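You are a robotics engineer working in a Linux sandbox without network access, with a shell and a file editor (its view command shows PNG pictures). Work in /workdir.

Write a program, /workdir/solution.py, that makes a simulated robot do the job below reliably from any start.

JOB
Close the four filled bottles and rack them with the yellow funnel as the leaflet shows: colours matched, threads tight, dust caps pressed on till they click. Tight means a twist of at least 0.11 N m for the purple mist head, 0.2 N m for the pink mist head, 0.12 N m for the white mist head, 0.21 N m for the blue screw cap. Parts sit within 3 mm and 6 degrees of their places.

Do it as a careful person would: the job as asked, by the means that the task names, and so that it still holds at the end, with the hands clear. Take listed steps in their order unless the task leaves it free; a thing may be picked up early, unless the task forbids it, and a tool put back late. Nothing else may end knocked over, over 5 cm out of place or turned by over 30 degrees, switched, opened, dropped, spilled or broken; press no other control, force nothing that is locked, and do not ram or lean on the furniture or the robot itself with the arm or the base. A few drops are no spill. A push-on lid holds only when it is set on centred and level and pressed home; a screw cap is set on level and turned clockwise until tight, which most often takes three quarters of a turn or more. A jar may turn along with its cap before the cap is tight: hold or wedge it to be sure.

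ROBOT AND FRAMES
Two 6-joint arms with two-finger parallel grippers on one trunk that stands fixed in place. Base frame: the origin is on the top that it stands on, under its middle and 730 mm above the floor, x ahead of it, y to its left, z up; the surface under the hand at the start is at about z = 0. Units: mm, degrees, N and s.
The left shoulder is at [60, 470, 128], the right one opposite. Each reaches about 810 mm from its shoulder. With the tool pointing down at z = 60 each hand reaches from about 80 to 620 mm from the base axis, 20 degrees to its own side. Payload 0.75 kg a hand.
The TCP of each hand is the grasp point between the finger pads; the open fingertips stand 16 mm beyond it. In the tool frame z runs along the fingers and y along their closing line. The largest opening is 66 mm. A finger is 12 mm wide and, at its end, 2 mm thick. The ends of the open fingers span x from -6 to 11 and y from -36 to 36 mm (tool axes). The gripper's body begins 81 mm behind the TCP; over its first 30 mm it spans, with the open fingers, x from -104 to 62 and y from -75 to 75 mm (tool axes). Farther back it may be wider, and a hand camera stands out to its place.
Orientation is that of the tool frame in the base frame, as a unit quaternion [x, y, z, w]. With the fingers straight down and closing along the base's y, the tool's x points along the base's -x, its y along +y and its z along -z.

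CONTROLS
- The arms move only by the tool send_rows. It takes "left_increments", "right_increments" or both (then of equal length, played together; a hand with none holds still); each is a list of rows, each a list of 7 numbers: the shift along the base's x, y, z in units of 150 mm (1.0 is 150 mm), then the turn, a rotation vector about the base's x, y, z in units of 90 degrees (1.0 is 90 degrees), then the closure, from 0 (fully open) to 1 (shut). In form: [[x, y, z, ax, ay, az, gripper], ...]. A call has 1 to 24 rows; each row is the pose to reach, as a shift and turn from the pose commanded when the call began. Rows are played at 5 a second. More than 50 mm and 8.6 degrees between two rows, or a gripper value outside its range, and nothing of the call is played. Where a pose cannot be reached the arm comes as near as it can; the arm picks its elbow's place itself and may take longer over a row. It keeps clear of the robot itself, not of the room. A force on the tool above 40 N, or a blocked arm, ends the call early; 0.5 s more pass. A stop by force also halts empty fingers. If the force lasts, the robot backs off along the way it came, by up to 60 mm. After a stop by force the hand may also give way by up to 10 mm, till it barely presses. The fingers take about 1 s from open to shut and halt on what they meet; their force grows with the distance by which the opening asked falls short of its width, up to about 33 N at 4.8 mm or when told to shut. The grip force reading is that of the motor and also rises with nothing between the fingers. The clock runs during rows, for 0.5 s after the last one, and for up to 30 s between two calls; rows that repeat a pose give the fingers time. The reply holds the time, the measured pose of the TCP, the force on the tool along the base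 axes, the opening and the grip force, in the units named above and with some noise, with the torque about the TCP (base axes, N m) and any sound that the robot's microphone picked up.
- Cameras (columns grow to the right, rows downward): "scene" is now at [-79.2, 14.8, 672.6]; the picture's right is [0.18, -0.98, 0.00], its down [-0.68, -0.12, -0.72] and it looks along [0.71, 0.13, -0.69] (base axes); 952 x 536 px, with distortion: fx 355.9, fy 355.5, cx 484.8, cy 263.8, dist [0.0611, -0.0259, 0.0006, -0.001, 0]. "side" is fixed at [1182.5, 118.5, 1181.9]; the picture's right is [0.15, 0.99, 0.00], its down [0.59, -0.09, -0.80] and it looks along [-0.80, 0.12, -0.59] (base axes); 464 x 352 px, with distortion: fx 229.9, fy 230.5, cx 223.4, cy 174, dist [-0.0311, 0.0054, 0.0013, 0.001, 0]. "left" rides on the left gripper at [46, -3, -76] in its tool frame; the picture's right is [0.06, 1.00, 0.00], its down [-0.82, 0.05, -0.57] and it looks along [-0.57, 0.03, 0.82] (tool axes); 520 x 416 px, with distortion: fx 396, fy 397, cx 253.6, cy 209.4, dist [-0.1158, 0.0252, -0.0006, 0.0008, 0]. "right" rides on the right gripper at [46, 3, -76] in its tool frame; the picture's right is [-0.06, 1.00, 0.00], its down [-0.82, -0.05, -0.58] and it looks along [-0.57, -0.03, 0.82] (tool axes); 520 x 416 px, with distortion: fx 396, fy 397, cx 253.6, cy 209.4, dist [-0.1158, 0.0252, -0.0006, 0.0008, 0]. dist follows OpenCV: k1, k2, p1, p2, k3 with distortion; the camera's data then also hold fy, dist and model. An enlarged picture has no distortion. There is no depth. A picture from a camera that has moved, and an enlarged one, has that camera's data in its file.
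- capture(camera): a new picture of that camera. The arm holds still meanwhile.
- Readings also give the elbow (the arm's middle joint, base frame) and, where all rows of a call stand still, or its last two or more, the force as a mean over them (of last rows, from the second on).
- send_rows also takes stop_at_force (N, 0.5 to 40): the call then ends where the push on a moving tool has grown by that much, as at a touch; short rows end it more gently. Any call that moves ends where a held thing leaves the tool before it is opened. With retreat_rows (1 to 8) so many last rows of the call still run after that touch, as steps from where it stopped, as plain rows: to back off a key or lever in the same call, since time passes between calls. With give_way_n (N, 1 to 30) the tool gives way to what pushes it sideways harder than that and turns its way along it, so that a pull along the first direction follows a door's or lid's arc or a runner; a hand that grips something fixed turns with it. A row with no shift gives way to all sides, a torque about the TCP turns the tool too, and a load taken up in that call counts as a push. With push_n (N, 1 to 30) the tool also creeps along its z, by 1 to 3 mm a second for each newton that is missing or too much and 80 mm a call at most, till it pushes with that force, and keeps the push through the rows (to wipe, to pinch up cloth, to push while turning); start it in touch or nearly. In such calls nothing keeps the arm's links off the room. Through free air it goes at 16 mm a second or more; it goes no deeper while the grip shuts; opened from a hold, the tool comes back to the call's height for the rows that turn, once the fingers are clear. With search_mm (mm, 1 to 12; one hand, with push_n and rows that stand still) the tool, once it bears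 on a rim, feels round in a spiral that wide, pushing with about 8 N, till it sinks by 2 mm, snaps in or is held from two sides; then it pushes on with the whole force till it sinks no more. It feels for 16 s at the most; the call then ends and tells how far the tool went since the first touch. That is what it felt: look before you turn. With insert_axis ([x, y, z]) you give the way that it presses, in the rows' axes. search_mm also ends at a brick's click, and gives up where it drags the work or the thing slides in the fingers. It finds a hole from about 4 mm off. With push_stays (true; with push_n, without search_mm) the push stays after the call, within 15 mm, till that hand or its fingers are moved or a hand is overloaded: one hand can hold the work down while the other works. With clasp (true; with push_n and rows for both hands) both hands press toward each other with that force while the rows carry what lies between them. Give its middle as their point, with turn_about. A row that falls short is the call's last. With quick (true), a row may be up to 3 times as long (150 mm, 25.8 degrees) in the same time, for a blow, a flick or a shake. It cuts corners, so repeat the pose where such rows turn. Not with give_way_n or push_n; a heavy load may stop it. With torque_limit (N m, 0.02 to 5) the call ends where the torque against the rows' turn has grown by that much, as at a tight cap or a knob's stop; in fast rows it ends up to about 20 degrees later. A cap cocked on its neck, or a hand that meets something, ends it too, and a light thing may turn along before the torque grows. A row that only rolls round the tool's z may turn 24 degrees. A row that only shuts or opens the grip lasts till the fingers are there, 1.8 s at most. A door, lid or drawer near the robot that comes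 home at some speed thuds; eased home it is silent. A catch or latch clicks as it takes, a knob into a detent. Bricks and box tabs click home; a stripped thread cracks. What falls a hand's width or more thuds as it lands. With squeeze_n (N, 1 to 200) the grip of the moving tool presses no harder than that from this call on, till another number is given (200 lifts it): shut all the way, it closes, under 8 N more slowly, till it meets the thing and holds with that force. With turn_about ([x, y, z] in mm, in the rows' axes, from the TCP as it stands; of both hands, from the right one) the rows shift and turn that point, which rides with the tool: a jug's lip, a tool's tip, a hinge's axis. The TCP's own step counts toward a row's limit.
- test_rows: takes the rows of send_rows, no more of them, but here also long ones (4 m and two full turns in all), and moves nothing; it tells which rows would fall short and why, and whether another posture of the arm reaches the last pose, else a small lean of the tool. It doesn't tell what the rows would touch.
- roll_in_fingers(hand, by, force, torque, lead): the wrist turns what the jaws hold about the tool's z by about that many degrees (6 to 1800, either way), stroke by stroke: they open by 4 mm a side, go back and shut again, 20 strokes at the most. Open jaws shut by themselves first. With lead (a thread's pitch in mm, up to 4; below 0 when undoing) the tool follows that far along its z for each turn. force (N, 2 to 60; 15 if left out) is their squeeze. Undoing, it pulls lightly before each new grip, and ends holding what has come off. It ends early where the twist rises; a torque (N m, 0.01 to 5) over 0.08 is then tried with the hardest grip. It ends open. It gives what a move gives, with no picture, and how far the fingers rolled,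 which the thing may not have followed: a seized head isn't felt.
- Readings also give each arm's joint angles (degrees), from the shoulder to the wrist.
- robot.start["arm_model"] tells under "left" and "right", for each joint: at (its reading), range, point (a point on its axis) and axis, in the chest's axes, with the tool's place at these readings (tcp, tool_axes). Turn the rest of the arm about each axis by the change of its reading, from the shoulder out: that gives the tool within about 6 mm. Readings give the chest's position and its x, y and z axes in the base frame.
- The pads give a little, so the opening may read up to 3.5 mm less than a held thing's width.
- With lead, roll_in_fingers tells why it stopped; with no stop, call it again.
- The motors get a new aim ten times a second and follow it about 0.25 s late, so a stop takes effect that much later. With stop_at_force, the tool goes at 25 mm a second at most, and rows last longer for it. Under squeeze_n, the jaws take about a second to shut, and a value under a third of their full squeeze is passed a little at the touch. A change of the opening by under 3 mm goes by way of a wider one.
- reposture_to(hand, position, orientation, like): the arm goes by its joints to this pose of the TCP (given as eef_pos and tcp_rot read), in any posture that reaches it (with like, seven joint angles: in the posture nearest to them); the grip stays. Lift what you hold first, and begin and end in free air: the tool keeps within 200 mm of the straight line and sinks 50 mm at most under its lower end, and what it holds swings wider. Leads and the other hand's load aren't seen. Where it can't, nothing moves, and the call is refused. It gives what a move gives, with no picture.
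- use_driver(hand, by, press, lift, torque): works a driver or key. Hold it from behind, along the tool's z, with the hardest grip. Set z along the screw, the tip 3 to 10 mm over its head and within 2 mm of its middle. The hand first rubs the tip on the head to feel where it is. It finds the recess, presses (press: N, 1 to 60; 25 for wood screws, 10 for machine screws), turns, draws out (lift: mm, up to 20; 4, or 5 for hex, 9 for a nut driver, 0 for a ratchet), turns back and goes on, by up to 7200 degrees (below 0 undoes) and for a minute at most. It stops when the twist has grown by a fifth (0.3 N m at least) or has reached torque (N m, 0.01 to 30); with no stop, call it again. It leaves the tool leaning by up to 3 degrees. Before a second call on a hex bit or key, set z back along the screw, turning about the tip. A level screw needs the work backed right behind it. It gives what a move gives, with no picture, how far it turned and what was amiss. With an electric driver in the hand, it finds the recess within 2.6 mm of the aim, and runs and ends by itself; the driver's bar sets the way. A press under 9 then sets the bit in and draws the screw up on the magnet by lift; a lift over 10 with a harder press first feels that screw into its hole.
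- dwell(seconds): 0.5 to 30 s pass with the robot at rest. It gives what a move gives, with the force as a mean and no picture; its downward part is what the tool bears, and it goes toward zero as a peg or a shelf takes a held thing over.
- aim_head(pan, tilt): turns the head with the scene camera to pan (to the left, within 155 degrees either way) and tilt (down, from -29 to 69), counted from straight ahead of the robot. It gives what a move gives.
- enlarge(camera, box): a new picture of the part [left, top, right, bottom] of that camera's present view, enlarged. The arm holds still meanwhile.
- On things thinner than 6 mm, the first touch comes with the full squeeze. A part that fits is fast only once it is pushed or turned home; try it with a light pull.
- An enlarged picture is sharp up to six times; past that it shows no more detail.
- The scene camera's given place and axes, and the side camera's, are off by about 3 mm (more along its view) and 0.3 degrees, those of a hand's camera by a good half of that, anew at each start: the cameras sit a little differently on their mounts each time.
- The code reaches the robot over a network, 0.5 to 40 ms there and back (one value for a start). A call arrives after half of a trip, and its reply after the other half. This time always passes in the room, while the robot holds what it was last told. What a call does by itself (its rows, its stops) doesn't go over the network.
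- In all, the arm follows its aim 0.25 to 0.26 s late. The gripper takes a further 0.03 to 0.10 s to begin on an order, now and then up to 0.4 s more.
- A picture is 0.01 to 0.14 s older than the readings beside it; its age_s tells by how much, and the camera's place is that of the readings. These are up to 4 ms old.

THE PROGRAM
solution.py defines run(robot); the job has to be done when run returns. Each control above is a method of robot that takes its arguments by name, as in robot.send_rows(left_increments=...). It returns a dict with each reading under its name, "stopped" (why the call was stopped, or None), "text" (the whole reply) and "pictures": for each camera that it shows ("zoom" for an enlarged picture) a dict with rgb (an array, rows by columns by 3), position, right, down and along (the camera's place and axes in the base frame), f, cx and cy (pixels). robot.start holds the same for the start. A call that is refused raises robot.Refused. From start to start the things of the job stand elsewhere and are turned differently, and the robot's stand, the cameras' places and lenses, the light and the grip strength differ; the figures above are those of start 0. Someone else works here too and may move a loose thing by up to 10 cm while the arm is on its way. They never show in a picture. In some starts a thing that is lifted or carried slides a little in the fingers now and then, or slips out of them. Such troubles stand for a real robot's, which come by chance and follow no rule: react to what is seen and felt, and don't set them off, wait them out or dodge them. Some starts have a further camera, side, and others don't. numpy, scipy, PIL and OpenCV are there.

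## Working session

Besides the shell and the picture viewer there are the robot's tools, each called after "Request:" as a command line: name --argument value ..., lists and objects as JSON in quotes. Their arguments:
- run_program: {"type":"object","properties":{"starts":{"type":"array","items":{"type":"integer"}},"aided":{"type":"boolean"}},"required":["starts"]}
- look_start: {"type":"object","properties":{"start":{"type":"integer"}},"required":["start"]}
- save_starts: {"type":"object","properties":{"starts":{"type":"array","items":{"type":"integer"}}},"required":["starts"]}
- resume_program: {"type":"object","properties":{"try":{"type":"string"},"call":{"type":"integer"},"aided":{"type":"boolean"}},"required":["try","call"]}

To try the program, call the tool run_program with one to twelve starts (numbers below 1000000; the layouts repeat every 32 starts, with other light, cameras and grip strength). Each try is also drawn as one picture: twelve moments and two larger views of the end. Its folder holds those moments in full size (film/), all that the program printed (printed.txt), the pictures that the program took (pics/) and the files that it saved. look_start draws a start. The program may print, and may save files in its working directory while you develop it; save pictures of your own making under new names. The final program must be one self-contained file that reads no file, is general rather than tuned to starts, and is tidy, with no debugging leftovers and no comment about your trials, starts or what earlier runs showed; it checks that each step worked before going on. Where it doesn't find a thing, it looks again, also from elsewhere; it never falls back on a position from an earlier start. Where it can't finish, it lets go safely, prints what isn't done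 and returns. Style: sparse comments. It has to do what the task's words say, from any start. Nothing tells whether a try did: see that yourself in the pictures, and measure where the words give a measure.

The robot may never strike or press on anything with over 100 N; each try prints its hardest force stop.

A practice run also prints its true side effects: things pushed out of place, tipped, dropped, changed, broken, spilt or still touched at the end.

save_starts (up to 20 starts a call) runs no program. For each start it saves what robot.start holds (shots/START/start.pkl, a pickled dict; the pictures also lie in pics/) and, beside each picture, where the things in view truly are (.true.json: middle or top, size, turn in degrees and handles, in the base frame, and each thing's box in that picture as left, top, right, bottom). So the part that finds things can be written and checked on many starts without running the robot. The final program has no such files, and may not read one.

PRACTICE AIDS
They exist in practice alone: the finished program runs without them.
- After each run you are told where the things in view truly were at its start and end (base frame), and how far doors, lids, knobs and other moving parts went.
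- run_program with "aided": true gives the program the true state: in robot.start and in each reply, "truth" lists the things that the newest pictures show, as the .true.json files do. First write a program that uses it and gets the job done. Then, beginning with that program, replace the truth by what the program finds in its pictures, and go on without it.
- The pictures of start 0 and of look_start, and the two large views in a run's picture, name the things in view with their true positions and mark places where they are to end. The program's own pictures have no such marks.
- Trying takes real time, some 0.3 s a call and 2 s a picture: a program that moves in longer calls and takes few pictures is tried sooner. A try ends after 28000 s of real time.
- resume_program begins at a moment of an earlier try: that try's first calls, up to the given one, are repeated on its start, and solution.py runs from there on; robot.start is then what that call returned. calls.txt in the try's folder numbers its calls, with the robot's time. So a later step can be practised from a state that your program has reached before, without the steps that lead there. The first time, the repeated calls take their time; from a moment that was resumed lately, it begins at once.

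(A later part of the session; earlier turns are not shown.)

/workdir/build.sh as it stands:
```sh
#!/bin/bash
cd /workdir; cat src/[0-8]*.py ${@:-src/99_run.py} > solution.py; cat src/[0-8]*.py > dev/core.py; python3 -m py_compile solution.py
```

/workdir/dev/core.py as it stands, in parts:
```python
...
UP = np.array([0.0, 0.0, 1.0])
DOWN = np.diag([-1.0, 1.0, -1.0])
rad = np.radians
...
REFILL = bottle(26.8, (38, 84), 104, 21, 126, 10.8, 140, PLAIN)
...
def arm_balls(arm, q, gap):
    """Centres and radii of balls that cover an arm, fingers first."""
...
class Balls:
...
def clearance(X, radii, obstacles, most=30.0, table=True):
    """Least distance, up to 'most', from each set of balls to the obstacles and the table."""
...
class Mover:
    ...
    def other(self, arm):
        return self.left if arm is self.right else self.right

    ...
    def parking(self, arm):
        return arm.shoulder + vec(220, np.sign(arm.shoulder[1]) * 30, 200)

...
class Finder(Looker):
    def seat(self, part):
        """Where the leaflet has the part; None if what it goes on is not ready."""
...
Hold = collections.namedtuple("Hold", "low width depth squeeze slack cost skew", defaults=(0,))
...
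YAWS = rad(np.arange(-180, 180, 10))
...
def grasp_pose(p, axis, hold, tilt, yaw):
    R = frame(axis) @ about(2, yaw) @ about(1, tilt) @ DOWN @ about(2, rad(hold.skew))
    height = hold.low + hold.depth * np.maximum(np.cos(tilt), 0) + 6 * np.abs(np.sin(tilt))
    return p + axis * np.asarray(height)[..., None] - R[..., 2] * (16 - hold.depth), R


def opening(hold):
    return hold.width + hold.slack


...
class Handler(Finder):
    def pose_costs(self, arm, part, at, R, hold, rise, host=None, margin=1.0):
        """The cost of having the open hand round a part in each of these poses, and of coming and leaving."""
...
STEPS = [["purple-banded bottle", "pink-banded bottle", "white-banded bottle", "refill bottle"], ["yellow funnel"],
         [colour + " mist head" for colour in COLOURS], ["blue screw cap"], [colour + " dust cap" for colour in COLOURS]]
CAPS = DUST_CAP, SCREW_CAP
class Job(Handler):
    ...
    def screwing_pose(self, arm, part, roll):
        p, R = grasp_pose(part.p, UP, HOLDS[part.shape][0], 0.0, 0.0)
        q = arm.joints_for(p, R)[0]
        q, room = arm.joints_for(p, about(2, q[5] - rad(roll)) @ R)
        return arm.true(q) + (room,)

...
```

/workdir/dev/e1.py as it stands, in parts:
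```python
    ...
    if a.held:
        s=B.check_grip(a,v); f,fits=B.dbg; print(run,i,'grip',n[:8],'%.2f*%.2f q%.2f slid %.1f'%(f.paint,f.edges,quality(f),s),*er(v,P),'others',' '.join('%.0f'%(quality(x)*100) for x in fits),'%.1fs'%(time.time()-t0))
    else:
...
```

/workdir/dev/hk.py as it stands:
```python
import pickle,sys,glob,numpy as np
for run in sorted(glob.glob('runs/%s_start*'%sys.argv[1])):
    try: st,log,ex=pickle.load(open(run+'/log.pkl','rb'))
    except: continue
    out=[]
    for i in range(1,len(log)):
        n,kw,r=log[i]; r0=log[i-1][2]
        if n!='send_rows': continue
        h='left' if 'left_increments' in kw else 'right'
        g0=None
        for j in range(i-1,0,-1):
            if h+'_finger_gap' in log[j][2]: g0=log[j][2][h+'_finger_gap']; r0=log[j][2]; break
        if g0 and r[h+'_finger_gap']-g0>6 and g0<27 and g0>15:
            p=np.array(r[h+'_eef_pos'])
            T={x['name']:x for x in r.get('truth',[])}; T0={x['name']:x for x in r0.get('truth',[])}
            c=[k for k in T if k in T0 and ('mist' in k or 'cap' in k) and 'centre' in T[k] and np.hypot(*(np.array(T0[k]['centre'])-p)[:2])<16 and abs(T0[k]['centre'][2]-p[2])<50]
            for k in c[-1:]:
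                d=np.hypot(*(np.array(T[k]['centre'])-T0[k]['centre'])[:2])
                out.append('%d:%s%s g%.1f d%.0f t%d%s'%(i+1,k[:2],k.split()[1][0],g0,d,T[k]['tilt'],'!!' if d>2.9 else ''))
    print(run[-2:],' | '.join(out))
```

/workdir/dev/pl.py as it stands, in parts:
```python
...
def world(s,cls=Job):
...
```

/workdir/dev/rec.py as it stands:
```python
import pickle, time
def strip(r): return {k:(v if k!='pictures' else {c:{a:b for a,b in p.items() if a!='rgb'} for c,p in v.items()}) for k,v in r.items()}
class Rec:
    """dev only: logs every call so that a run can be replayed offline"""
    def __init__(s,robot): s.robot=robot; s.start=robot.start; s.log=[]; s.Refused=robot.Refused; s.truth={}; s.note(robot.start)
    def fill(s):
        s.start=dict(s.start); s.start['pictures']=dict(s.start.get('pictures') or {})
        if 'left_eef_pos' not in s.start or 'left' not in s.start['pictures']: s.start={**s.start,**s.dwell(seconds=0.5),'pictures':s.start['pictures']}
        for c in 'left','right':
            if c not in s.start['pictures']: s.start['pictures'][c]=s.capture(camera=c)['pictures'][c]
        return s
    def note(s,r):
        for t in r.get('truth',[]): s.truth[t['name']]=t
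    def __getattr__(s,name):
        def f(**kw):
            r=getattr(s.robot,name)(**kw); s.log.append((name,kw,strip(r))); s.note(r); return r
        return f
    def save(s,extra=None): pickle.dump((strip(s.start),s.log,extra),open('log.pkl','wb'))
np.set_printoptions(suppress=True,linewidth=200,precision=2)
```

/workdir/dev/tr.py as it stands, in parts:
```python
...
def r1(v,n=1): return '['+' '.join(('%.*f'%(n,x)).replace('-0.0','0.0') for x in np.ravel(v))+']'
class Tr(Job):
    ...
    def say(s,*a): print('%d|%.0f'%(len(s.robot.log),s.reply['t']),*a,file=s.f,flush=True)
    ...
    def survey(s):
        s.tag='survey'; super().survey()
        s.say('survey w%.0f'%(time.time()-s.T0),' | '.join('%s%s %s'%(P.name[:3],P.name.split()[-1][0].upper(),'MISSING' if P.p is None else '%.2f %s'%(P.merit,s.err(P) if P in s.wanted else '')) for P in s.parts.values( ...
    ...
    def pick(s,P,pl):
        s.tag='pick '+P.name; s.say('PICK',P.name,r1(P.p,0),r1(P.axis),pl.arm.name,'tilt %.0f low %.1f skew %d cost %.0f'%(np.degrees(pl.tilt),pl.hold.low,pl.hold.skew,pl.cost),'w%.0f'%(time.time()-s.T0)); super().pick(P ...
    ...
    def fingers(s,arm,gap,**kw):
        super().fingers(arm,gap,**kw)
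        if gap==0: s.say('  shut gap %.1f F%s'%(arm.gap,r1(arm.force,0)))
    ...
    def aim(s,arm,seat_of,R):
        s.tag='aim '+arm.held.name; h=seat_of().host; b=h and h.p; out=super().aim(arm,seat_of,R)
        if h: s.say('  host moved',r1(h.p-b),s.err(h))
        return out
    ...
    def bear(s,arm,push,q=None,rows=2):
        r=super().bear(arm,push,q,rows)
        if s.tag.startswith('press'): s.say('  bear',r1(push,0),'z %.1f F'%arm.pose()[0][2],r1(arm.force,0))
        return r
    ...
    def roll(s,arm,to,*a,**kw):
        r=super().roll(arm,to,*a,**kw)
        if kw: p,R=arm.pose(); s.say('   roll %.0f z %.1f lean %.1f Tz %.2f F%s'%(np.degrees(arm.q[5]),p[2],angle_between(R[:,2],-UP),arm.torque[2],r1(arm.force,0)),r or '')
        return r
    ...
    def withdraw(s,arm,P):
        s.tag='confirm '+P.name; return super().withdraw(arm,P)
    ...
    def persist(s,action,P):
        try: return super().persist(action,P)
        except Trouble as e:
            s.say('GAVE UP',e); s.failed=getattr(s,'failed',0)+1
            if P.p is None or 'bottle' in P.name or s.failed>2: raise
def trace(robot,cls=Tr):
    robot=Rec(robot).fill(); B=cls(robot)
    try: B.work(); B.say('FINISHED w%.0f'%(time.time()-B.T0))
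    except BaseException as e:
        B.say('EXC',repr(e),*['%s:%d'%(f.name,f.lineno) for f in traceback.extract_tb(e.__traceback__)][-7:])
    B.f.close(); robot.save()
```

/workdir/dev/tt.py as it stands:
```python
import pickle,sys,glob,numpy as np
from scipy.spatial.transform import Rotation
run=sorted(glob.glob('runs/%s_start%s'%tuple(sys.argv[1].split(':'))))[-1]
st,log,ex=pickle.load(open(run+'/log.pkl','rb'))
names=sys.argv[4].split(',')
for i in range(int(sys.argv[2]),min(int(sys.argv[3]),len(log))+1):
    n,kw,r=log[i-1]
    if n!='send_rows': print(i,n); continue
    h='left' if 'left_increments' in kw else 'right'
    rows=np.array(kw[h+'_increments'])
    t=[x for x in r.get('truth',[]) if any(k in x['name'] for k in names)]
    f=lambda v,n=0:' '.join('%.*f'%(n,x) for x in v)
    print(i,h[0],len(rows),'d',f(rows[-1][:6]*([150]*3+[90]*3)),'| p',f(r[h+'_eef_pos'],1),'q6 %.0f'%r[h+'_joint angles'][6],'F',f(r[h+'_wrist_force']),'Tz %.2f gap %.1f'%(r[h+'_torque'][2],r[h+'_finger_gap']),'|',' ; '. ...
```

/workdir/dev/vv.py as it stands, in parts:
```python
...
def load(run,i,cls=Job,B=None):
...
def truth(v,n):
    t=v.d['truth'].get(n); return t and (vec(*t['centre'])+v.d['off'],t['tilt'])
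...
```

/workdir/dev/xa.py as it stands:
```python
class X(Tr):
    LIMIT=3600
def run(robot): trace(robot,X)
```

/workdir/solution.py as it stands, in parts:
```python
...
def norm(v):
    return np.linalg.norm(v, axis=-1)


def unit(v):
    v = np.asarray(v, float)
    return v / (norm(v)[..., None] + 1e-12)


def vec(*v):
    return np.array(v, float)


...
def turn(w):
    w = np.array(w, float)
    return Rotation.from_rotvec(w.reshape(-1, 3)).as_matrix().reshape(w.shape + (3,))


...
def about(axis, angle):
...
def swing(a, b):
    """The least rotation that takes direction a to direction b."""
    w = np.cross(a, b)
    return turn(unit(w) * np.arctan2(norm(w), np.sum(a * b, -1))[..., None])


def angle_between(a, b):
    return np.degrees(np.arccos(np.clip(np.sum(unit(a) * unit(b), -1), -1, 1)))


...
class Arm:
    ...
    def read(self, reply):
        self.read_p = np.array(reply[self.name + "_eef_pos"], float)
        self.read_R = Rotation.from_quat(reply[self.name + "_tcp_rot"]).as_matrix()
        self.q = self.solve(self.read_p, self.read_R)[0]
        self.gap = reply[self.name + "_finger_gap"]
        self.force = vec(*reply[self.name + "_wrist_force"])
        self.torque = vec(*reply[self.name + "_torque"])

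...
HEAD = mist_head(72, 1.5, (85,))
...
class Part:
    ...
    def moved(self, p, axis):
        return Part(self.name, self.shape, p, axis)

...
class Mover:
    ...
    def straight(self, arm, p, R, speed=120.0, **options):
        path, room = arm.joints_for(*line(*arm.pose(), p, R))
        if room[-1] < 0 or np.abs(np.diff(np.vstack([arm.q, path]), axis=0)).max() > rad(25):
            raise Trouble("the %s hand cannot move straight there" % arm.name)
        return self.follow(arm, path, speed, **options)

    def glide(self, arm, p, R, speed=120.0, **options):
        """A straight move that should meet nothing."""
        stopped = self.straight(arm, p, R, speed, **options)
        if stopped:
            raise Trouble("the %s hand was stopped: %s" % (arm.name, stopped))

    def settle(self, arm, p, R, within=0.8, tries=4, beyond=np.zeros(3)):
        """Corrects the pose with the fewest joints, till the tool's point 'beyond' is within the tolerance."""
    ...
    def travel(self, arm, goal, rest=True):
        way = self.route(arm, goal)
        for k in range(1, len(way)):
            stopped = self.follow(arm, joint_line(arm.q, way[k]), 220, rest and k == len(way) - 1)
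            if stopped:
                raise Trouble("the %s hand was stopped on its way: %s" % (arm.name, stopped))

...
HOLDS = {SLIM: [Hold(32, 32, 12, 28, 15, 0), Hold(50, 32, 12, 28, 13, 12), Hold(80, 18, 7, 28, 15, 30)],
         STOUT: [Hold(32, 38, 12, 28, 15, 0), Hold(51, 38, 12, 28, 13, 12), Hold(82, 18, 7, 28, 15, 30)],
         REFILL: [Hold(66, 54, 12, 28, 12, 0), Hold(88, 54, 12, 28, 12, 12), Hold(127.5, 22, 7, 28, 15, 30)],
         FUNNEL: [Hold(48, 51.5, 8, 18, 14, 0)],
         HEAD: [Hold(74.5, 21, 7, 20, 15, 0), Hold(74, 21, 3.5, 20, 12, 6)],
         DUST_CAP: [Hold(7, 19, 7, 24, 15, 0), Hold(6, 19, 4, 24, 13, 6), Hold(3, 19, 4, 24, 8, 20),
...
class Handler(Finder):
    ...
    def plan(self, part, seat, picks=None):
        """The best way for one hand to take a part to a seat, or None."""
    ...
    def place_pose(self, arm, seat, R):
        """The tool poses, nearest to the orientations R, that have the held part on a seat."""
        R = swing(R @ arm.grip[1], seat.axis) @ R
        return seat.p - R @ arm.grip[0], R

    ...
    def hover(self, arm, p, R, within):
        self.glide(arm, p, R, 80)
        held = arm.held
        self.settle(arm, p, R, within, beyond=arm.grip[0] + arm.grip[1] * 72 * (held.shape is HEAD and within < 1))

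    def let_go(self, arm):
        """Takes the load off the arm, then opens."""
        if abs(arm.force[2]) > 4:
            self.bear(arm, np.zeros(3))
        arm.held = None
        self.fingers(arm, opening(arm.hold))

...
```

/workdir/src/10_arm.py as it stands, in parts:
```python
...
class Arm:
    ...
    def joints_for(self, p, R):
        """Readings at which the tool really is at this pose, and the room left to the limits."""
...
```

```bash
cd /workdir && ./build.sh dev/rec.py dev/tr.py dev/xa.py; cat > dev/h1.py <<'E'
# feasibility of a second hand steadying the bottle
from pl import *
for s in (0,1,2,3,4,5):
    B=world(s)
    print('start',s,'yb',B.rack.p[1],[ (n[:3],P.p[:2].round()) for n,P in B.parts.items() if P.shape in CAPS and P.p is not None])
    if s>2 and 0: continue
    for n in sum(STEPS[:2],[]):
        P=B.parts[n]; P.p,P.axis=B.seat(P).p,UP; B.done.add(P)
    for n in sum(STEPS[2:4],[]):
        P=B.parts[n]; seat=B.seat(P); P.p,P.axis=seat.p-UP*4,UP; bot=seat.host
        for a in B.arms: a.q=a.joints_for(B.parking(a),DOWN)[0]
        for top in B.arms:
            arm=B.other(top); res=[]
            if B.screwing_pose(top,P,0)[2]<rad(3): continue
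            rolls=np.arange(-165,166,15)
            qs=np.array([top.joints_for(*B.screwing_pose(top,P,r)[:2])[0] for r in rolls])
            for low in ((36,46,56) if bot.shape is not REFILL else (45,65,85)):
                hold=Hold(low,2*bot.shape.radius,10,28,12,0)
                tilt,yaw=np.meshgrid(rad(np.r_[-90:-29:7.5,30:91:7.5]),YAWS,indexing='ij'); tilt=tilt.ravel(); yaw=yaw.ravel()
                at,R=grasp_pose(bot.p,UP,hold,tilt,yaw)
                cost,q=B.pose_costs(arm,bot,at,R,hold,0,P)
                for k in np.flatnonzero(np.isfinite(cost)):
                    X,r=arm_balls(arm,q[k],opening(hold))
                    XX,rr=arm_balls(top,qs,34)
                    c=clearance(XX,rr,[Balls(X,r)],table=False)
                    ok=np.r_[0,c>6,0]; d=np.diff(ok); run=max([0]+list(np.flatnonzero(d<0)-np.flatnonzero(d>0)))
                    res.append((run*15-15,-cost[k],low,np.degrees(tilt[k]),np.degrees(np.arctan2(-R[k][1,2],-R[k][0,2])),c.min()))
            res=[r for r in res if r[0]>=45]
            full=[r for r in res if r[0]>=330]
            f=lambda r:'run %d cost %.0f low %d tilt %.0f from %.0f cmin %.0f'%(r[0],-r[1],*r[2:])
            print('  ',n[:6],'top',top.name[0],len(res),f(max(res,key=lambda r:r[1])) if res else '-','|| full',len(full),f(max(full,key=lambda r:r[1])) if full else '-',flush=True)
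        B.done.add(P)
E
T=570 ./py dev/h1.py
```

```text
start 0 yb -90.0 [('blu', array([388.,  14.])), ('pur', array([475.,  10.])), ('pin', array([ 478., -177.])), ('whi', array([359., -77.]))]
   purple top l 1 run 60 cost 33 low 46 tilt 60 from -160 cmin -12 || full 0 -
   purple top r 1 run 195 cost 37 low 56 tilt -82 from 20 cmin -2 || full 0 -
   pink m top r 0 - || full 0 -
   white  top r 0 - || full 0 -
   blue s top l 6 run 90 cost 14 low 85 tilt -75 from -20 cmin -1 || full 2 run 330 cost 22 low 65 tilt -75 from -20 cmin 16
   blue s top r 214 run 45 cost 5 low 85 tilt 60 from 50 cmin -5 || full 140 run 330 cost 5 low 85 tilt 68 from 60 cmin 6
start 1 yb -140.0 [('blu', array([ 351., -116.])), ('pur', array([ 266., -101.])), ('pin', array([ 348., -172.])), ('whi', array([308.,   1.]))]
   purple top r 0 - || full 0 -
   pink m top r 0 - || full 0 -
   white  top r 0 - || full 0 -
   blue s top l 18 run 60 cost 11 low 85 tilt 60 from -10 cmin -6 || full 8 run 330 cost 12 low 85 tilt 68 from -10 cmin 6
   blue s top r 172 run 330 cost 5 low 85 tilt 68 from 60 cmin 6 || full 117 run 330 cost 5 low 85 tilt 68 from 60 cmin 6
start 2 yb -140.0 [('blu', array([351.,  23.])), ('pur', array([ 285., -118.])), ('pin', array([ 501., -164.])), ('whi', array([ 463., -225.]))]
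   purple top r 0 - || full 0 -
   pink m top r 0 - || full 0 -
   white  top r 0 - || full 0 -
   blue s top l 18 run 60 cost 11 low 85 tilt 60 from -10 cmin -6 || full 8 run 330 cost 12 low 85 tilt 68 from -10 cmin 6
   blue s top r 175 run 330 cost 5 low 85 tilt 68 from 60 cmin 6 || full 120 run 330 cost 5 low 85 tilt 68 from 60 cmin 6
start 3 yb -90.0 [('blu', array([239., 184.])), ('pur', array([393., -26.])), ('pin', array([ 495., -109.])), ('whi', array([278., -66.]))]
   purple top l 1 run 60 cost 33 low 46 tilt 60 from -160 cmin -12 || full 0 -
   purple top r 1 run 195 cost 37 low 56 tilt -82 from 20 cmin -2 || full 0 -
   pink m top r 0 - || full 0 -
   white  top r 0 - || full 0 -
   blue s top l 6 run 90 cost 14 low 85 tilt -75 from -20 cmin -1 || full 2 run 330 cost 22 low 65 tilt -75 from -20 cmin 16
   blue s top r 214 run 45 cost 5 low 85 tilt 60 from 50 cmin -5 || full 140 run 330 cost 5 low 85 tilt 68 from 60 cmin 6
start 4 yb -140.0 [('blu', array([383., -44.])), ('pur', array([ 298., -322.])), ('pin', array([436.,  -8.])), ('whi', array([ 333., -356.]))]
   purple top r 0 - || full 0 -
   pink m top r 0 - || full 0 -
   white  top r 0 - || full 0 -
   blue s top l 18 run 60 cost 11 low 85 tilt 60 from -10 cmin -6 || full 8 run 330 cost 12 low 85 tilt 68 from -10 cmin 6
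   blue s top r 175 run 330 cost 5 low 85 tilt 68 from 60 cmin 6 || full 120 run 330 cost 5 low 85 tilt 68 from 60 cmin 6
start 5 yb -140.0 [('blu', array([ 432., -359.])), ('pur', array([ 367., -267.])), ('whi', array([ 333., -319.]))]
   purple top r 0 - || full 0 -
   pink m top r 0 - || full 0 -
   white  top r 0 - || full 0 -
   blue s top l 18 run 60 cost 11 low 85 tilt 60 from -10 cmin -6 || full 8 run 330 cost 12 low 85 tilt 68 from -10 cmin 6
   blue s top r 175 run 330 cost 5 low 85 tilt 68 from 60 cmin 6 || full 120 run 330 cost 5 low 85 tilt 68 from 60 cmin 6
```

```bash
cd /workdir && cat > dev/th.py <<'E'
import pickle,sys,glob,numpy as np
from scipy.spatial.transform import Rotation
H={'purple mist head':'purple-banded bottle','pink mist head':'pink-banded bottle','white mist head':'white-banded bottle','blue screw cap':'refill bottle'}
res={k:[] for k in H}
for run in sorted(glob.glob('runs/%s_start*'%sys.argv[1])):
    try: st,log,ex=pickle.load(open(run+'/log.pkl','rb'))
    except: continue
    seq={k:[] for k in H}; last={}
    for i,(n,kw,r) in enumerate(log):
        if n!='send_rows': continue
        h='left' if 'left_increments' in kw else 'right'
        T={x['name']:x for x in r.get('truth',[])}; p=np.array(r[h+'_eef_pos'])
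        for k,b in H.items():
            if k in T and b in T and np.hypot(*(np.array(T[k]['centre'])-p)[:2])<20 and np.hypot(*(np.array(T[k]['centre'])-T[b]['centre'])[:2])<9:
                rel=T[b]['yaw']-T[k]['yaw']; by=T[b]['yaw']
                if 'torque_limit' in kw and k in last:
                    d=(rel-last[k][0]+15)%360-15; db=(last[k][1]-by+15)%360-15
                    seq[k].append('%.0f/%.0f:%.2ft%d'%(d,db,r[h+'_torque'][2],T[b]['tilt'])+'*'*bool(r['stopped']))
                last[k]=rel,by
    for k in H:
        if seq[k]: res[k].append(run[-2:]+' '+' '.join(seq[k]))
for k in H: print(k); print('\n'.join(res[k]))
E
./py dev/th.py 024 | cut -c1-250
```

```text
purple mist head
64 324/3:0.05t1 195/11:0.06t1 2/27:0.17t2 2/26:0.12t3 12/16:0.24t5 3/-1:-0.24t5*
66 326/3:0.03t0 194/13:0.05t0 5/25:0.10t3 2/27:0.15t4 5/23:0.17t4 6/1:-0.13t6*
68 328/2:-0.03t1 119/88:0.05t0 1/29:0.12t2 23/6:0.11t3 22/8:0.17t4 28/1:0.14t6 2/0:-0.22t6*
69 326/1:0.04t1 194/11:0.13t0 2/26:0.11t4 4/25:0.18t3 4/24:0.17t4 9/18:0.21t5 1/4:-0.19t5*
75 327/1:0.02t2 196/10:0.06t1 0/29:0.12t3 2/25:0.11t4 6/20:-0.07t5*
78 328/4:0.04t1 191/16:0.09t2 7/23:0.16t2 0/30:0.15t3 6/22:0.20t4 7/1:-0.13t5*
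82 324/4:0.02t0 192/15:0.08t0 8/22:0.13t2 0/21:0.15t3 5/22:0.16t4 5/0:-0.14t5*
83 328/1:0.05t1 194/13:0.13t1 4/25:0.19t3 3/25:0.13t4 1/22:0.18t4 9/2:-0.15t5*
pink mist head
66 326/3:0.01t0 191/18:0.12t2 0/30:0.09t3 1/28:0.16t3 0/29:0.11t4 5/24:0.14t5 7/2:-0.24t6*
68 326/3:-0.03t0 191/17:0.09t1 0/30:0.09t3 0/29:0.14t2 0/29:0.06t3 0/30:0.06t4 3/24:0.14t4 10/4:-0.05t6*
69 325/3:0.02t1 191/17:0.11t0 0/30:0.06t3 1/28:0.12t2 1/26:0.15t3 7/20:0.14t5 1/3:-0.19t5*
75 319/9:0.01t1 198/11:0.09t1 0/30:0.07t3 0/30:0.15t3 1/28:0.12t4 8/21:0.13t5 1/5:-0.15t6*
78 324/4:0.01t2 188/20:0.08t0 4/25:0.14t2 0/28:0.11t4 6/22:0.19t4 6/6:-0.23t6*
82 325/3:-0.01t1 193/14:0.07t1 1/29:0.18t3 1/28:0.18t4 4/25:0.12t4 6/2:-0.21t6*
83 324/5:0.01t0 193/13:0.08t1 0/30:0.14t3 4/25:0.14t4 4/23:0.31t5 3/1:-0.28t6*
white mist head
64 327/1:0.04t0 194/14:0.10t0 2/28:0.18t1 6/22:0.16t3 0/27:0.24t3 8/1:0.20t5 1/-2:-0.09t5*
66 328/1:0.07t0 194/13:0.10t0 1/29:0.14t2 2/27:0.14t3 3/26:0.19t4 12/1:-0.15t6*
68 327/1:-0.03t1 194/13:0.14t0 1/28:0.12t3 4/21:0.19t3 8/3:-0.11t4*
69 327/2:0.03t0 193/14:0.12t0 5/25:0.14t2 4/26:0.24t2 1/27:0.20t4 7/0:-0.21t5*
75 329/0:0.04t2 192/15:0.07t0 3/26:0.14t1 3/26:0.22t2 2/26:0.21t4 10/0:-0.12t5*
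82 330/0:0.07t2 193/16:0.10t0 1/29:0.06t2 1/29:0.12t1 5/24:0.13t1 6/23:0.15t5 7/-2:-0.18t5*
83 328/1:0.01t0 194/14:0.11t2 3/27:0.20t2 4/24:0.23t3 10/19:0.30t5 0/1:-0.15t5*
blue screw cap
64 327/2:0.04t2 108/99:0.25t2 0/29:0.23t2 1/29:0.20t3 0/29:0.10t4 5/0:-0.27t6*
66 3/326:0.15t1 14/194:0.12t3 21/8:0.09t3 8/22:0.09t2 29/1:0.08t2 27/3:0.10t1 30/0:0.04t4 29/0:0.05t4 31/0:0.03t4 29/0:0.04t4 31/0:0.03t4 29/0:0.07t4 18/12:0.12t4 28/0:0.33t6 3/1:-0.09t7*
68 331/2:0.03t1 98/112:0.16t1 6/24:0.21t3 2/27:0.18t4 1/28:0.29t5 10/-1:-0.19t6*
69 324/4:0.00t0 105/102:0.12t1 6/10:-0.05t2*
75 327/2:0.05t0 102/105:0.14t0 5/24:0.25t3 0/29:0.19t4 0/30:0.13t5 9/-1:-0.12t7*
78 329/2:0.02t0 101/107:0.15t0 2/27:0.16t3 0/29:0.22t4 8/1:-0.15t6*
82 329/0:0.03t1 101/106:0.14t0 2/28:0.16t1 0/30:0.13t3 0/30:0.16t5 12/-1:-0.14t6*
```

```bash
cd /workdir && ./py dev/tt.py 024:66 243 253 "pink-b,pink mist"; ./py dev/tt.py 024:69 250 257 "purple-b,purple mist"; ./py dev/tt.py 024:75 208 215 "purple-b,purple mist";  ./py dev/tt.py 024:82 694 708 "white-b,white mist,white dust"
```

```text
243 r 1 d 0 0 0 0 0 0 | p 215.5 -158.7 113.2 q6 124 F 1 -0 -0 Tz 0.05 gap 36.0 | pin 214 -153 54 t0 y-178.0 ; pin 214 -153 73 t0 y-59.0 
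244 r 14 d 0 0 0 10 -2 289 | p 216.1 -159.0 113.2 q6 -164 F 1 2 1 Tz 0.02 gap 36.0 | pin 214 -153 54 t0 y-178.0 ; pin 214 -153 73 t0 y-59.0 
245 r 1 d 0 0 0 0 0 0 | p 216.0 -158.9 113.2 q6 -165 F -0 0 1 Tz 0.01 gap 18.9 | pin 214 -153 54 t1 y-178.0 ; pin 214 -153 73 t1 y-59.0 
246 r 3 d -2 -5 -10 -2 1 0 | p 215.8 -159.2 112.9 q6 -165 F 4 6 15 Tz 0.04 gap 18.9 | pin 214 -153 54 t1 y-178.0 ; pin 214 -153 73 t1 y-59.0 
247 r 15 d -0 -0 -3 -16 -8 -329 | p 215.2 -158.4 110.2 q6 164 F 3 6 15 Tz 0.01 gap 18.9 | pin 214 -153 54 t0 y179.0 ; pin 214 -153 70 t0 y-28.0 
248 r 3 d 5 9 13 2 -1 0 | p 215.8 -157.2 112.4 q6 165 F -5 -6 1 Tz -0.03 gap 18.9 | pin 215 -152 56 t1 y179.0 ; pin 215 -151 73 t1 y-29.0 
249 r 1 d 0 0 0 0 0 0 | p 216.7 -156.4 112.5 q6 165 F -1 -3 -0 Tz 0.01 gap 33.8 | pin 212 -151 57 t4 y179.0 ; pin 210 -150 73 t4 y-29.0 
250 r 15 d -0 -0 0 11 -3 329 | p 217.9 -152.8 114.1 q6 -163 F 1 2 1 Tz 0.00 gap 33.8 | pin 214 -152 54 t0 y-16.0 ; pin 214 -152 71 t0 y136.0 
251 r 3 d 0 0 0 -1 -0 -1 | p 217.8 -154.4 112.9 q6 -162 F -1 -2 -1 Tz -0.01 gap 33.8 | pin 214 -152 54 t0 y-16.0 ; pin 214 -152 71 t0 y136.0 
252 r 3 d -1 -4 -3 -1 0 -0 | p 216.2 -159.1 110.2 q6 -162 F -0 -1 0 Tz -0.01 gap 33.8 | pin 214 -152 54 t0 y-16.0 ; pin 214 -152 71 t0 y136.0 
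253 r 3 d 0 0 -0 0 -0 1 | p 216.0 -158.8 110.2 q6 -163 F -1 -2 -0 Tz -0.01 gap 33.8 | pin 214 -152 54 t0 y-16.0 ; pin 214 -152 71 t0 y136.0 
250 r 1 d 0 0 0 0 0 0 | p 211.2 -88.2 113.5 q6 -164 F 0 2 -0 Tz 0.04 gap 19.6 | pur 214 -91 54 t0 y127.0 ; pur 214 -91 73 t0 y-59.0 
251 r 3 d -2 -5 -14 -2 1 0 | p 211.0 -88.4 113.2 q6 -164 F 3 8 16 Tz 0.01 gap 19.6 | pur 214 -91 54 t0 y127.0 ; pur 214 -91 73 t0 y-59.0 
252 r 15 d -0 0 -3 -8 1 -329 | p 210.4 -88.3 110.1 q6 164 F 2 5 11 Tz 0.04 gap 19.2 | pur 214 -91 54 t1 y126.0 ; pur 214 -91 70 t1 y-26.0 
253 r 3 d 4 8 12 2 -1 0 | p 210.4 -87.2 111.9 q6 165 F -3 -5 0 Tz 0.01 gap 19.2 | pur 214 -90 56 t1 y126.0 ; pur 214 -90 72 t1 y-26.0 
254 r 1 d 0 0 0 0 0 0 | p 210.8 -87.0 112.0 q6 165 F -3 -7 -3 Tz -0.05 gap 34.3 | pur 211 -90 57 t5 y126.0 ; pur 210 -89 73 t5 y-26.0 
255 r 15 d 0 0 0 3 -13 329 | p 212.4 -85.6 113.1 q6 -164 F -0 -3 1 Tz 0.00 gap 34.7 | pur 214 -90 54 t0 y127.0 ; pur 214 -90 71 t0 y-25.0 
256 r 3 d -0 -0 0 0 -0 -1 | p 212.6 -84.9 112.1 q6 -163 F 0 0 2 Tz 0.05 gap 34.7 | pur 214 -90 54 t0 y127.0 ; pur 214 -90 71 t0 y-25.0 
257 r 3 d -1 -2 -2 -0 0 0 | p 211.3 -87.0 109.4 q6 -163 F -0 -1 2 Tz 0.03 gap 34.7 | pur 214 -90 54 t0 y127.0 ; pur 214 -90 71 t0 y-25.0 
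208 r 1 d 0 0 0 0 0 0 | p 216.1 -89.3 111.9 q6 -165 F -2 -4 -0 Tz 0.00 gap 19.2 | pur 214 -90 55 t0 y-41.0 ; pur 214 -90 74 t0 y-60.0 
209 r 3 d -4 -7 -16 -3 1 0 | p 215.1 -91.0 111.0 q6 -164 F 4 9 16 Tz -0.02 gap 19.1 | pur 214 -91 54 t1 y-41.0 ; pur 214 -91 73 t1 y-60.0 
210 r 15 d 0 -0 -3 4 -9 -329 | p 213.6 -91.2 108.3 q6 164 F 2 7 11 Tz 0.02 gap 19.1 | pur 213 -91 55 t2 y-42.0 ; pur 213 -91 71 t2 y-28.0 
211 r 3 d 5 10 12 3 -1 0 | p 215.0 -89.6 108.7 q6 165 F -2 -5 -1 Tz -0.04 gap 19.1 | pur 214 -90 55 t1 y-42.0 ; pur 214 -90 71 t1 y-29.0 
212 r 1 d 0 0 0 0 0 0 | p 216.4 -89.5 109.0 q6 165 F -2 -6 -2 Tz -0.03 gap 34.3 | pur 212 -89 56 t4 y-42.0 ; pur 210 -89 72 t4 y-28.0 
213 r 15 d 0 0 -0 -10 -3 329 | p 217.6 -86.6 110.4 q6 -163 F 1 2 2 Tz 0.00 gap 34.0 | pur 214 -90 54 t0 y-42.0 ; pur 214 -90 71 t0 y-28.0 
214 r 3 d 0 0 0 -0 0 -2 | p 216.9 -88.2 109.0 q6 -163 F -1 -5 -2 Tz 0.05 gap 34.0 | pur 214 -90 54 t0 y-42.0 ; pur 214 -90 71 t0 y-28.0 
215 r 3 d -1 -2 -1 -0 0 -0 | p 215.5 -89.3 109.0 q6 -163 F -1 -2 -0 Tz 0.01 gap 34.0 | pur 214 -90 54 t0 y-42.0 ; pur 214 -90 71 t0 y-28.0 
694 r 3 d -1 -0 -1 0 0 -0 | p 215.1 -218.6 154.8 q6 55 F 2 2 1 Tz 0.05 gap 18.0 | whi 214 -218 55 t0 y55.0 ; whi 214 -218 71 t0 y-25.0 ; whi 209 -217 151 t22 y-136.0 
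695 r 3 d -1 -0 -1 -0 0 -0 | p 213.9 -219.2 152.7 q6 56 F 4 2 2 Tz 0.02 gap 18.0 | whi 214 -218 55 t0 y55.0 ; whi 214 -218 71 t0 y-25.0 ; whi 208 -218 149 t22 y-136.0 
696 r 3 d 1 0 1 -0 -0 0 | p 213.9 -219.9 153.3 q6 55 F -0 -1 -2 Tz 0.01 gap 18.0 | whi 214 -218 55 t0 y55.0 ; whi 214 -218 71 t0 y-25.0 ; whi 208 -218 149 t22 y-136.0 
697 r 3 d 1 1 1 0 -0 0 | p 215.2 -218.2 154.4 q6 55 F 1 0 -1 Tz 0.05 gap 18.0 | whi 214 -218 55 t0 y55.0 ; whi 214 -218 71 t0 y-25.0 ; whi 210 -217 150 t22 y-136.0 
698 r 4 d -1 -1 -11 -0 0 0 | p 214.1 -219.1 141.4 q6 54 F 0 -0 -2 Tz -0.04 gap 18.0 | whi 214 -218 55 t0 y55.0 ; whi 214 -218 71 t0 y-25.0 ; whi 209 -218 138 t22 y-136.0 
699 r 4 d 0 0 -4 0 -0 -0 | p 214.1 -217.3 140.6 q6 54 F 2 -0 9 Tz 0.04 gap 18.0 | whi 214 -217 55 t1 y55.0 ; whi 214 -217 71 t1 y-26.0 ; whi 208 -216 137 t22 y-136.0 
700 r 3 d 1 -0 0 -0 -0 -0 | p 213.9 -217.3 140.7 q6 54 F 3 1 7 Tz 0.07 gap 18.0 | whi 214 -217 55 t0 y55.0 ; whi 214 -217 71 t0 y-26.0 ; whi 208 -216 137 t22 y-136.0 
701 r 3 d 1 -1 -3 -0 0 -0 | p 214.4 -217.0 140.5 q6 54 F 1 1 10 Tz 0.09 gap 18.0 | whi 214 -217 55 t0 y55.0 ; whi 214 -217 71 t0 y-26.0 ; whi 209 -215 136 t22 y-136.0 
702 r 3 d -1 -2 -5 -1 0 -0 | p 214.8 -216.9 140.2 q6 54 F 3 4 17 Tz 0.10 gap 18.0 | whi 214 -217 55 t0 y55.0 ; whi 214 -217 71 t0 y-26.0 ; whi 209 -215 136 t22 y-136.0 
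703 r 3 d 0 -0 -4 -0 0 -0 | p 214.8 -217.0 139.4 q6 54 F 4 4 21 Tz 0.13 gap 18.3 | whi 214 -217 55 t0 y55.0 ; whi 214 -217 71 t0 y-26.0 ; whi 209 -215 136 t18 y-137.0 
704 r 3 d 1 -1 -5 -1 0 -0 | p 214.7 -217.1 138.2 q6 54 F 0 1 21 Tz 0.02 gap 18.2 | whi 214 -218 55 t0 y55.0 ; whi 214 -218 71 t1 y-26.0 ; whi 209 -215 135 t12 y-139.0 
705 r 3 d 2 5 11 2 -1 -0 | p 215.1 -216.9 138.4 q6 54 F -5 -3 6 Tz -0.12 gap 18.2 | whi 214 -218 55 t0 y54.0 ; whi 214 -218 71 t0 y-26.0 ; whi 209 -215 136 t12 y-139.0 
706 r 1 d 0 0 0 0 0 0 | p 216.6 -218.3 135.8 q6 54 F -3 -2 1 Tz 0.01 gap 34.3 | whi 214 -218 55 t0 y54.0 ; whi 214 -218 71 t0 y-26.0 ; whi -3 -202 13 t166 y-88.0 
707 r 6 d 23 -9 37 -1 -0 -0 | p 240.6 -226.0 172.7 q6 55 F -1 -2 -2 Tz -0.02 gap 34.3 | whi 214 -218 55 t0 y54.0 ; whi 214 -218 71 t0 y-26.0 ; whi -4 -198 11 t180 y-89.0 
708 enlarge
```

```bash
cd /workdir && for s in 64 66 75 82; do echo "=== $s"; awk '/PICK purple dust/{f=1} f' runs/024_start$s/out.txt | grep -E "PICK|lower|press|bear|heard|ALT|RECOV" | cut -c1-110; done
```

```text
=== 64
512|757 PICK purple dust cap [476 12 -0] [0.0 0.0 1.0] right tilt -20 low 7.0 skew 0 cost 24 w1660
530|787   lower from [0.0 0.4 16.4] to [0.1 0.4 0.1] F [0 3 0]
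530|787   press z 131.9
531|788   bear [-0 -0 -8] z 131.5 F [1 0 1]
532|789   !! None | heard: snap
532|789   bear [-0 -0 -14] z 126.5 F [3 7 11]
533|790   bear [-0 -0 -20] z 126.4 F [0 2 15]
534|792   bear [-0 -0 -26] z 126.2 F [1 3 23]
535|793   bear [-0 -0 -32] z 124.2 F [1 4 27]
=== 66
473|699 PICK purple dust cap [285 -117 8] [0.0 0.0 1.0] right tilt 0 low 7.0 skew 0 cost 21 w1467
484|718 RECOVER Lost: the fingers did not close on the purple dust cap
491|726 PICK purple dust cap [323 -193 8] [0.0 0.0 1.0] right tilt 0 low 7.0 skew 0 cost 22 w1510
507|748   lower from [0.2 -0.3 16.7] to [0.8 -0.4 0.0] F [1 4 2]
507|748   press z 131.4
508|749   bear [-0 -0 -8] z 131.2 F [1 2 3]
509|750   bear [-0 -0 -14] z 127.3 F [1 0 4]
510|752   !! None | heard: snap
510|752   bear [-0 -0 -20] z 125.7 F [2 5 18]
511|753   bear [-0 -0 -26] z 124.5 F [0 3 20]
512|754   bear [-0 -0 -32] z 118.9 F [2 5 25]
520|764 PICK pink dust cap [502 -163 -0] [0.0 0.0 1.0] right tilt 0 low 7.0 skew 0 cost 16 w1584
541|796   lower from [-0.1 0.2 16.6] to [0.8 0.4 0.3] F [2 1 1]
541|796   press z 131.1
542|797   bear [-0 -0 -8] z 130.8 F [0 1 2]
543|798   !! None | heard: snap
543|798   bear [-0 -0 -14] z 126.4 F [2 1 6]
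544|799   bear [-0 -0 -20] z 125.2 F [2 7 21]
545|800   bear [-0 -0 -26] z 125.1 F [0 2 21]
546|801   bear [-0 -0 -32] z 123.6 F [2 3 23]
555|810 PICK white dust cap [462 -225 -0] [0.0 0.0 1.0] right tilt -10 low 7.0 skew 0 cost 18 w1662
574|836   lower from [-0.2 0.2 16.0] to [0.2 0.8 0.0] F [1 0 -2]
574|836   press z 133.8
575|837   bear [-0 -0 -8] z 133.5 F [-1 -2 0]
576|838   !! None | heard: snap
576|838   bear [-0 -0 -14] z 129.1 F [2 3 8]
577|840   bear [-0 -0 -20] z 128.7 F [2 3 18]
578|841   bear [-0 -0 -26] z 127.3 F [2 2 19]
579|842   bear [-0 -0 -32] z 122.8 F [3 5 19]
=== 75
511|796 PICK purple dust cap [398 75 8] [0.0 0.0 1.0] left tilt -10 low 7.0 skew 0 cost 28 w1702
534|829   lower from [0.6 -0.6 15.5] to [0.7 0.1 -0.8] F [3 -11 3]
534|829   press z 130.7
535|830   bear [-0 -0 -8] z 130.9 F [0 -4 2]
536|832   !! None | heard: snap
536|832   bear [-0 -0 -14] z 126.5 F [-1 3 6]
537|833   bear [-0 -0 -20] z 125.9 F [2 -8 22]
538|834   bear [-0 -0 -26] z 125.8 F [-1 5 17]
539|835   bear [-0 -0 -32] z 118.7 F [2 -12 31]
540|836   !! None | heard: pop
541|837   !! None | heard: snap
548|847 PICK pink dust cap [320 -174 8] [0.0 0.0 1.0] right tilt 0 low 7.0 skew 0 cost 22 w1796
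566|872   lower from [-0.4 -0.2 16.8] to [-0.4 0.0 0.1] F [-2 -4 -3]
566|872   press z 130.0
567|873   bear [-0 -0 -8] z 128.0 F [2 3 3]
568|874   !! None | heard: snap
568|874   bear [-0 -0 -14] z 125.4 F [2 3 9]
569|875   bear [-0 -0 -20] z 125.0 F [1 5 19]
570|876   bear [-0 -0 -26] z 124.1 F [1 1 17]
571|877   bear [-0 -0 -32] z 119.0 F [2 7 26]
579|886 PICK white dust cap [419 20 8] [0.0 0.0 1.0] right tilt -20 low 7.0 skew 0 cost 30 w1868
598|916   lower from [0.0 0.1 16.3] to [0.2 -0.3 -0.7] F [2 1 -1]
598|916   press z 134.5
599|917   bear [-0 -0 -8] z 134.6 F [-1 0 0]
600|918   !! None | heard: snap
600|918   bear [-0 -0 -14] z 130.9 F [2 2 8]
601|919   bear [-0 -0 -20] z 130.5 F [5 3 19]
602|920   bear [-0 -0 -26] z 130.2 F [2 3 21]
603|921   bear [-0 -0 -32] z 129.5 F [3 4 28]
=== 82
565|824 PICK purple dust cap [345 -15 8] [0.0 0.0 1.0] right tilt 0 low 7.0 skew 0 cost 24 w2056
585|856   lower from [0.3 0.0 16.1] to [-0.4 -0.8 -1.7] F [1 2 -1]
585|856   press z 128.1
586|857   bear [-0 -0 -8] z 128.1 F [1 4 3]
587|858   !! None | heard: snap
587|858   bear [-0 -0 -14] z 124.6 F [2 2 6]
588|859   bear [-0 -0 -20] z 124.0 F [3 5 19]
589|860   bear [-0 -0 -26] z 123.7 F [2 4 22]
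590|862   bear [-0 -0 -32] z 118.8 F [0 2 20]
595|866 PICK pink dust cap [407 -65 8] [0.0 0.0 1.0] right tilt 0 low 7.0 skew 0 cost 23 w2187
619|902   lower from [0.0 0.1 16.4] to [-0.3 0.6 0.1] F [-2 -0 -2]
619|902   press z 131.8
620|903   bear [-0 -0 -8] z 129.5 F [0 -3 1]
621|904   !! None | heard: snap
621|904   bear [-0 -0 -14] z 127.2 F [2 6 14]
622|906   bear [-0 -0 -20] z 127.1 F [1 1 13]
623|907   bear [-0 -0 -26] z 123.9 F [3 3 20]
624|908   bear [-0 -0 -32] z 119.0 F [4 5 22]
633|917 PICK white dust cap [354 -109 8] [0.0 0.0 1.0] right tilt 0 low 7.0 skew 0 cost 23 w2355
647|939   grip v142 0.45*1.00 ALT(1.03) gap 18.0 dmid [-8.6 -0.1 5.7] daxis 30.0 e[9 -3 -7] t30/2
651|946   lower from [0.4 -0.1 16.9] to [0.2 2.4 5.2] F [4 2 12]
658|955   lower from [-0.2 0.4 16.8] to [0.4 2.5 4.6] F [5 4 10]
664|962   lower from [0.3 -0.1 16.9] to [0.0 1.2 4.1] F [1 -1 8]
673|973   lower from [-0.1 0.2 17.0] to [1.6 3.0 4.1] F [3 2 11]
682|984   lower from [-0.2 -1.0 16.8] to [0.7 1.7 4.0] F [1 0 7]
690|994   lower from [0.4 -0.1 16.3] to [0.9 0.9 3.7] F [2 2 7]
699|1005   lower from [0.4 0.8 17.2] to [-0.6 1.9 3.5] F [2 -0 9]
699|1005   press z 144.7
700|1006   bear [-0 -0 -8] z 144.7 F [3 1 7]
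701|1008   bear [-0 -0 -14] z 144.5 F [1 1 10]
702|1009   bear [-0 -0 -20] z 144.2 F [3 4 17]
703|1010   bear [-0 -0 -26] z 143.4 F [4 4 21]
704|1011   bear [-0 -0 -32] z 142.2 F [0 1 21]
```

```bash
cd /workdir
cat > dev/xc.py <<'E'
class X(Tr):
    LIMIT=1500
    def tr(s,*names):
        return ' '.join('%s%s t%d y%d'%(n.split()[1][0],r1(s.robot.truth[n]['centre'],0),s.robot.truth[n]['tilt'],s.robot.truth[n]['yaw']) for n in names)
    def rim_pose(s,arm,c,axis,R):
        R=swing(R@arm.grip[1],axis)@R
        return c-R@(arm.grip[0]+arm.grip[1]*72*(arm.held.shape is HEAD)),R
    def swoop(s,arm,mouth,R,side,tilt,out,dip,sweep):
        P=arm.held; r=P.shape.radius-1.1; T=rad(tilt); H=s.seat(P).host
        pose=lambda o,d,t: s.rim_pose(arm,mouth+side*o-UP*d,UP*np.cos(t)+side*np.sin(t),R)
        def rep():
            c=P.at(72*(P.shape is HEAD))-mouth
            return '(%.1f %.1f %.1f F%.0f bt%d)'%(c@side,c@np.cross(UP,side),c[2],arm.force[2],s.robot.truth[H.name]['tilt'])
        p,Q=pose(out,-(r*np.sin(T)+2),T); s.glide(arm,p,Q,60); s.settle(arm,p,Q,0.8,2,arm.grip[0]+arm.grip[1]*72*(P.shape is HEAD)); o=[rep()]
        d=0.33*r*np.sin(T)+dip
        s.straight(arm,*pose(out,d,T),30,free=False); o.append(rep())
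        s.straight(arm,*pose(-sweep,d+2.0,T*0.8),20,free=False); o.append(rep())
        if (P.at(72*(P.shape is HEAD))-mouth)[2]<-0.8 or True:
            s.straight(arm,*pose(0,5,0),20,free=False); o.append(rep())
        return ' '.join(o)
    def trials(s,P,n):
        pl=s.plan(P,s.seat(P)); s.pick(P,pl); arm=pl.arm; seat=s.seat(P); H=seat.host
        at,R=s.place_pose(arm,seat,arm.pose()[1]); at,R=s.place_pose(arm,seat,turn(YAWS[:,None]*UP)@R)
        cost,q=s.pose_costs(arm,P.moved(seat.p,UP),at,R,arm.hold,seat.rise+14,H,0.3); k=np.argmin(cost+norm(q-arm.q)*1.5)
        s.travel(arm,arm.joints_for(at[k]+UP*(seat.rise+14),R[k])[0]); so=lambda:s.seat(P)
        p,R=s.aim(arm,so,R[k])
        if P.shape is HEAD:
            s.hover(arm,p+UP*(seat.rise+4),R,1.5); s.glide(arm,p+UP*21.5,R,60); p,R=s.aim(arm,so,R)
        g=np.random.default_rng(int(s.rack.p[0]*1000)%9999)
        for i in range(n+6):
            e=about(2,g.uniform(0,7))[:,0]*g.choice([0.8,1.5,2.0])*(i<n)
            tilt=g.choice([7,10] if P.shape is HEAD else [10,14]); dip=g.choice([0.3,1.2]); sweep=g.choice([2.5,4.5])
            side=unit(np.cross(R[:,1],UP))*g.choice([-1,1])
            o=s.swoop(arm,H.at(H.shape.height)+e,R,side,tilt,2.2,dip,sweep)
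            T=s.robot.truth; dz=T[P.name]['centre'][2]-P.shape.height/2+72*(P.shape is HEAD)-H.shape.height-8
            s.say('TRIAL',P.name[:4],'e %.1f %.1f'%(e@side,e@np.cross(UP,side)),'tilt',tilt,'dip',dip,'sw',sweep,'OK' if dz<-2.6 else 'NO','dz %.1f'%dz,o)
            if i>=n-1 and dz<-2.6: break
            s.glide(arm,p+UP*21.5,R,60); p,R=s.aim(arm,so,R)
        s.straight(arm,p,R,30); s.let_go(arm); P.p=s.seat(P).p
        return arm
    def grips(s,arm,P,variants):
        H=s.seat(P).host; names=(H.name,P.name); w=HOLDS[P.shape][0].width
        P0,R,room=s.screwing_pose(arm,P,0)
        if angle_between(arm.pose()[1][:,2],-UP)>4: s.withdraw(arm,P); s.glide(arm,*[s.screwing_pose(arm,P,np.degrees(arm.q[5]))[:2]][0])
        level=lambda: swing(arm.pose()[1][:,2],-UP)@arm.pose()[1]
        s.roll(arm,-120); s.settle(arm,P0,level(),1.0)
        gaps=[]
        for f in 5,10,15,20,25,200:
            s.fingers(arm,0,squeeze_n=f); gaps.append(arm.gap)
        s.say('GAPS',P.name,gaps)
        s.fingers(arm,0,squeeze_n=20); s.bear(arm,-UP*12); s.roll(arm,-60,22,0.5); s.bear(arm,np.zeros(3)); s.fingers(arm,w+13)
        sunk=0.5
        for i,(dz,f) in enumerate(variants):
            Pq=P0+UP*(dz-sunk)
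            s.roll(arm,-120+(i%3)*100); s.settle(arm,Pq,level(),0.8); s.fingers(arm,0,squeeze_n=f); g0=arm.gap; z0=arm.pose()[0][2]
            s.bear(arm,-UP*15)
            side=s.rack.R[:,1]*(-1 if H.shape is REFILL else 1); pivot=H.at(8); T=turn(np.cross(UP,side)*rad(7)); Pz=Pq*(1,1,0)+UP*arm.pose()[0][2]
            s.bear(arm,-UP*15,arm.joints_for(pivot+T@(Pz-pivot),T@level())[0])
            s.roll(arm,np.degrees(arm.q[5])+30,10,0.25); sunk+=0.25; a=s.tr(*names); g1=arm.gap; z1=arm.pose()[0][2]
            s.straight(arm,Pq,level(),60,free=False); s.bear(arm,np.zeros(3)); b=vec(*s.robot.truth[P.name]['centre'])
            s.fingers(arm,w+13); d=norm((vec(*s.robot.truth[P.name]['centre'])-b)[:2]); t=s.robot.truth[H.name]['tilt']
            s.say('GRIP',P.name[:4],'dz',dz,'f',f,'gap',g0,g1,'slid %.1f'%(z0-z1),'HOOK' if d>2.9 and t>=3 else 'free','d %.0f t%d'%(d,t),a)
        s.roll(arm,0); s.withdraw(arm,P)
    def work(s):
        s.survey()
        for n in 'purple-banded bottle','refill bottle': s.persist(s.install,s.parts[n])
        P=s.parts['purple mist head']; arm=s.trials(P,9); s.grips(arm,P,[(0,200),(11.5,200),(0,22),(6,200)]*2)
        P=s.parts['blue screw cap']; arm=s.trials(P,8); s.grips(arm,P,[(0,200),(-5,200),(0,20),(5,200)]*2)
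def run(robot): trace(robot,X)
E
./build.sh dev/rec.py dev/tr.py dev/xc.py && python3 -c "import ast;ast.parse(open('solution.py').read())"
```

```text
(no output)
```

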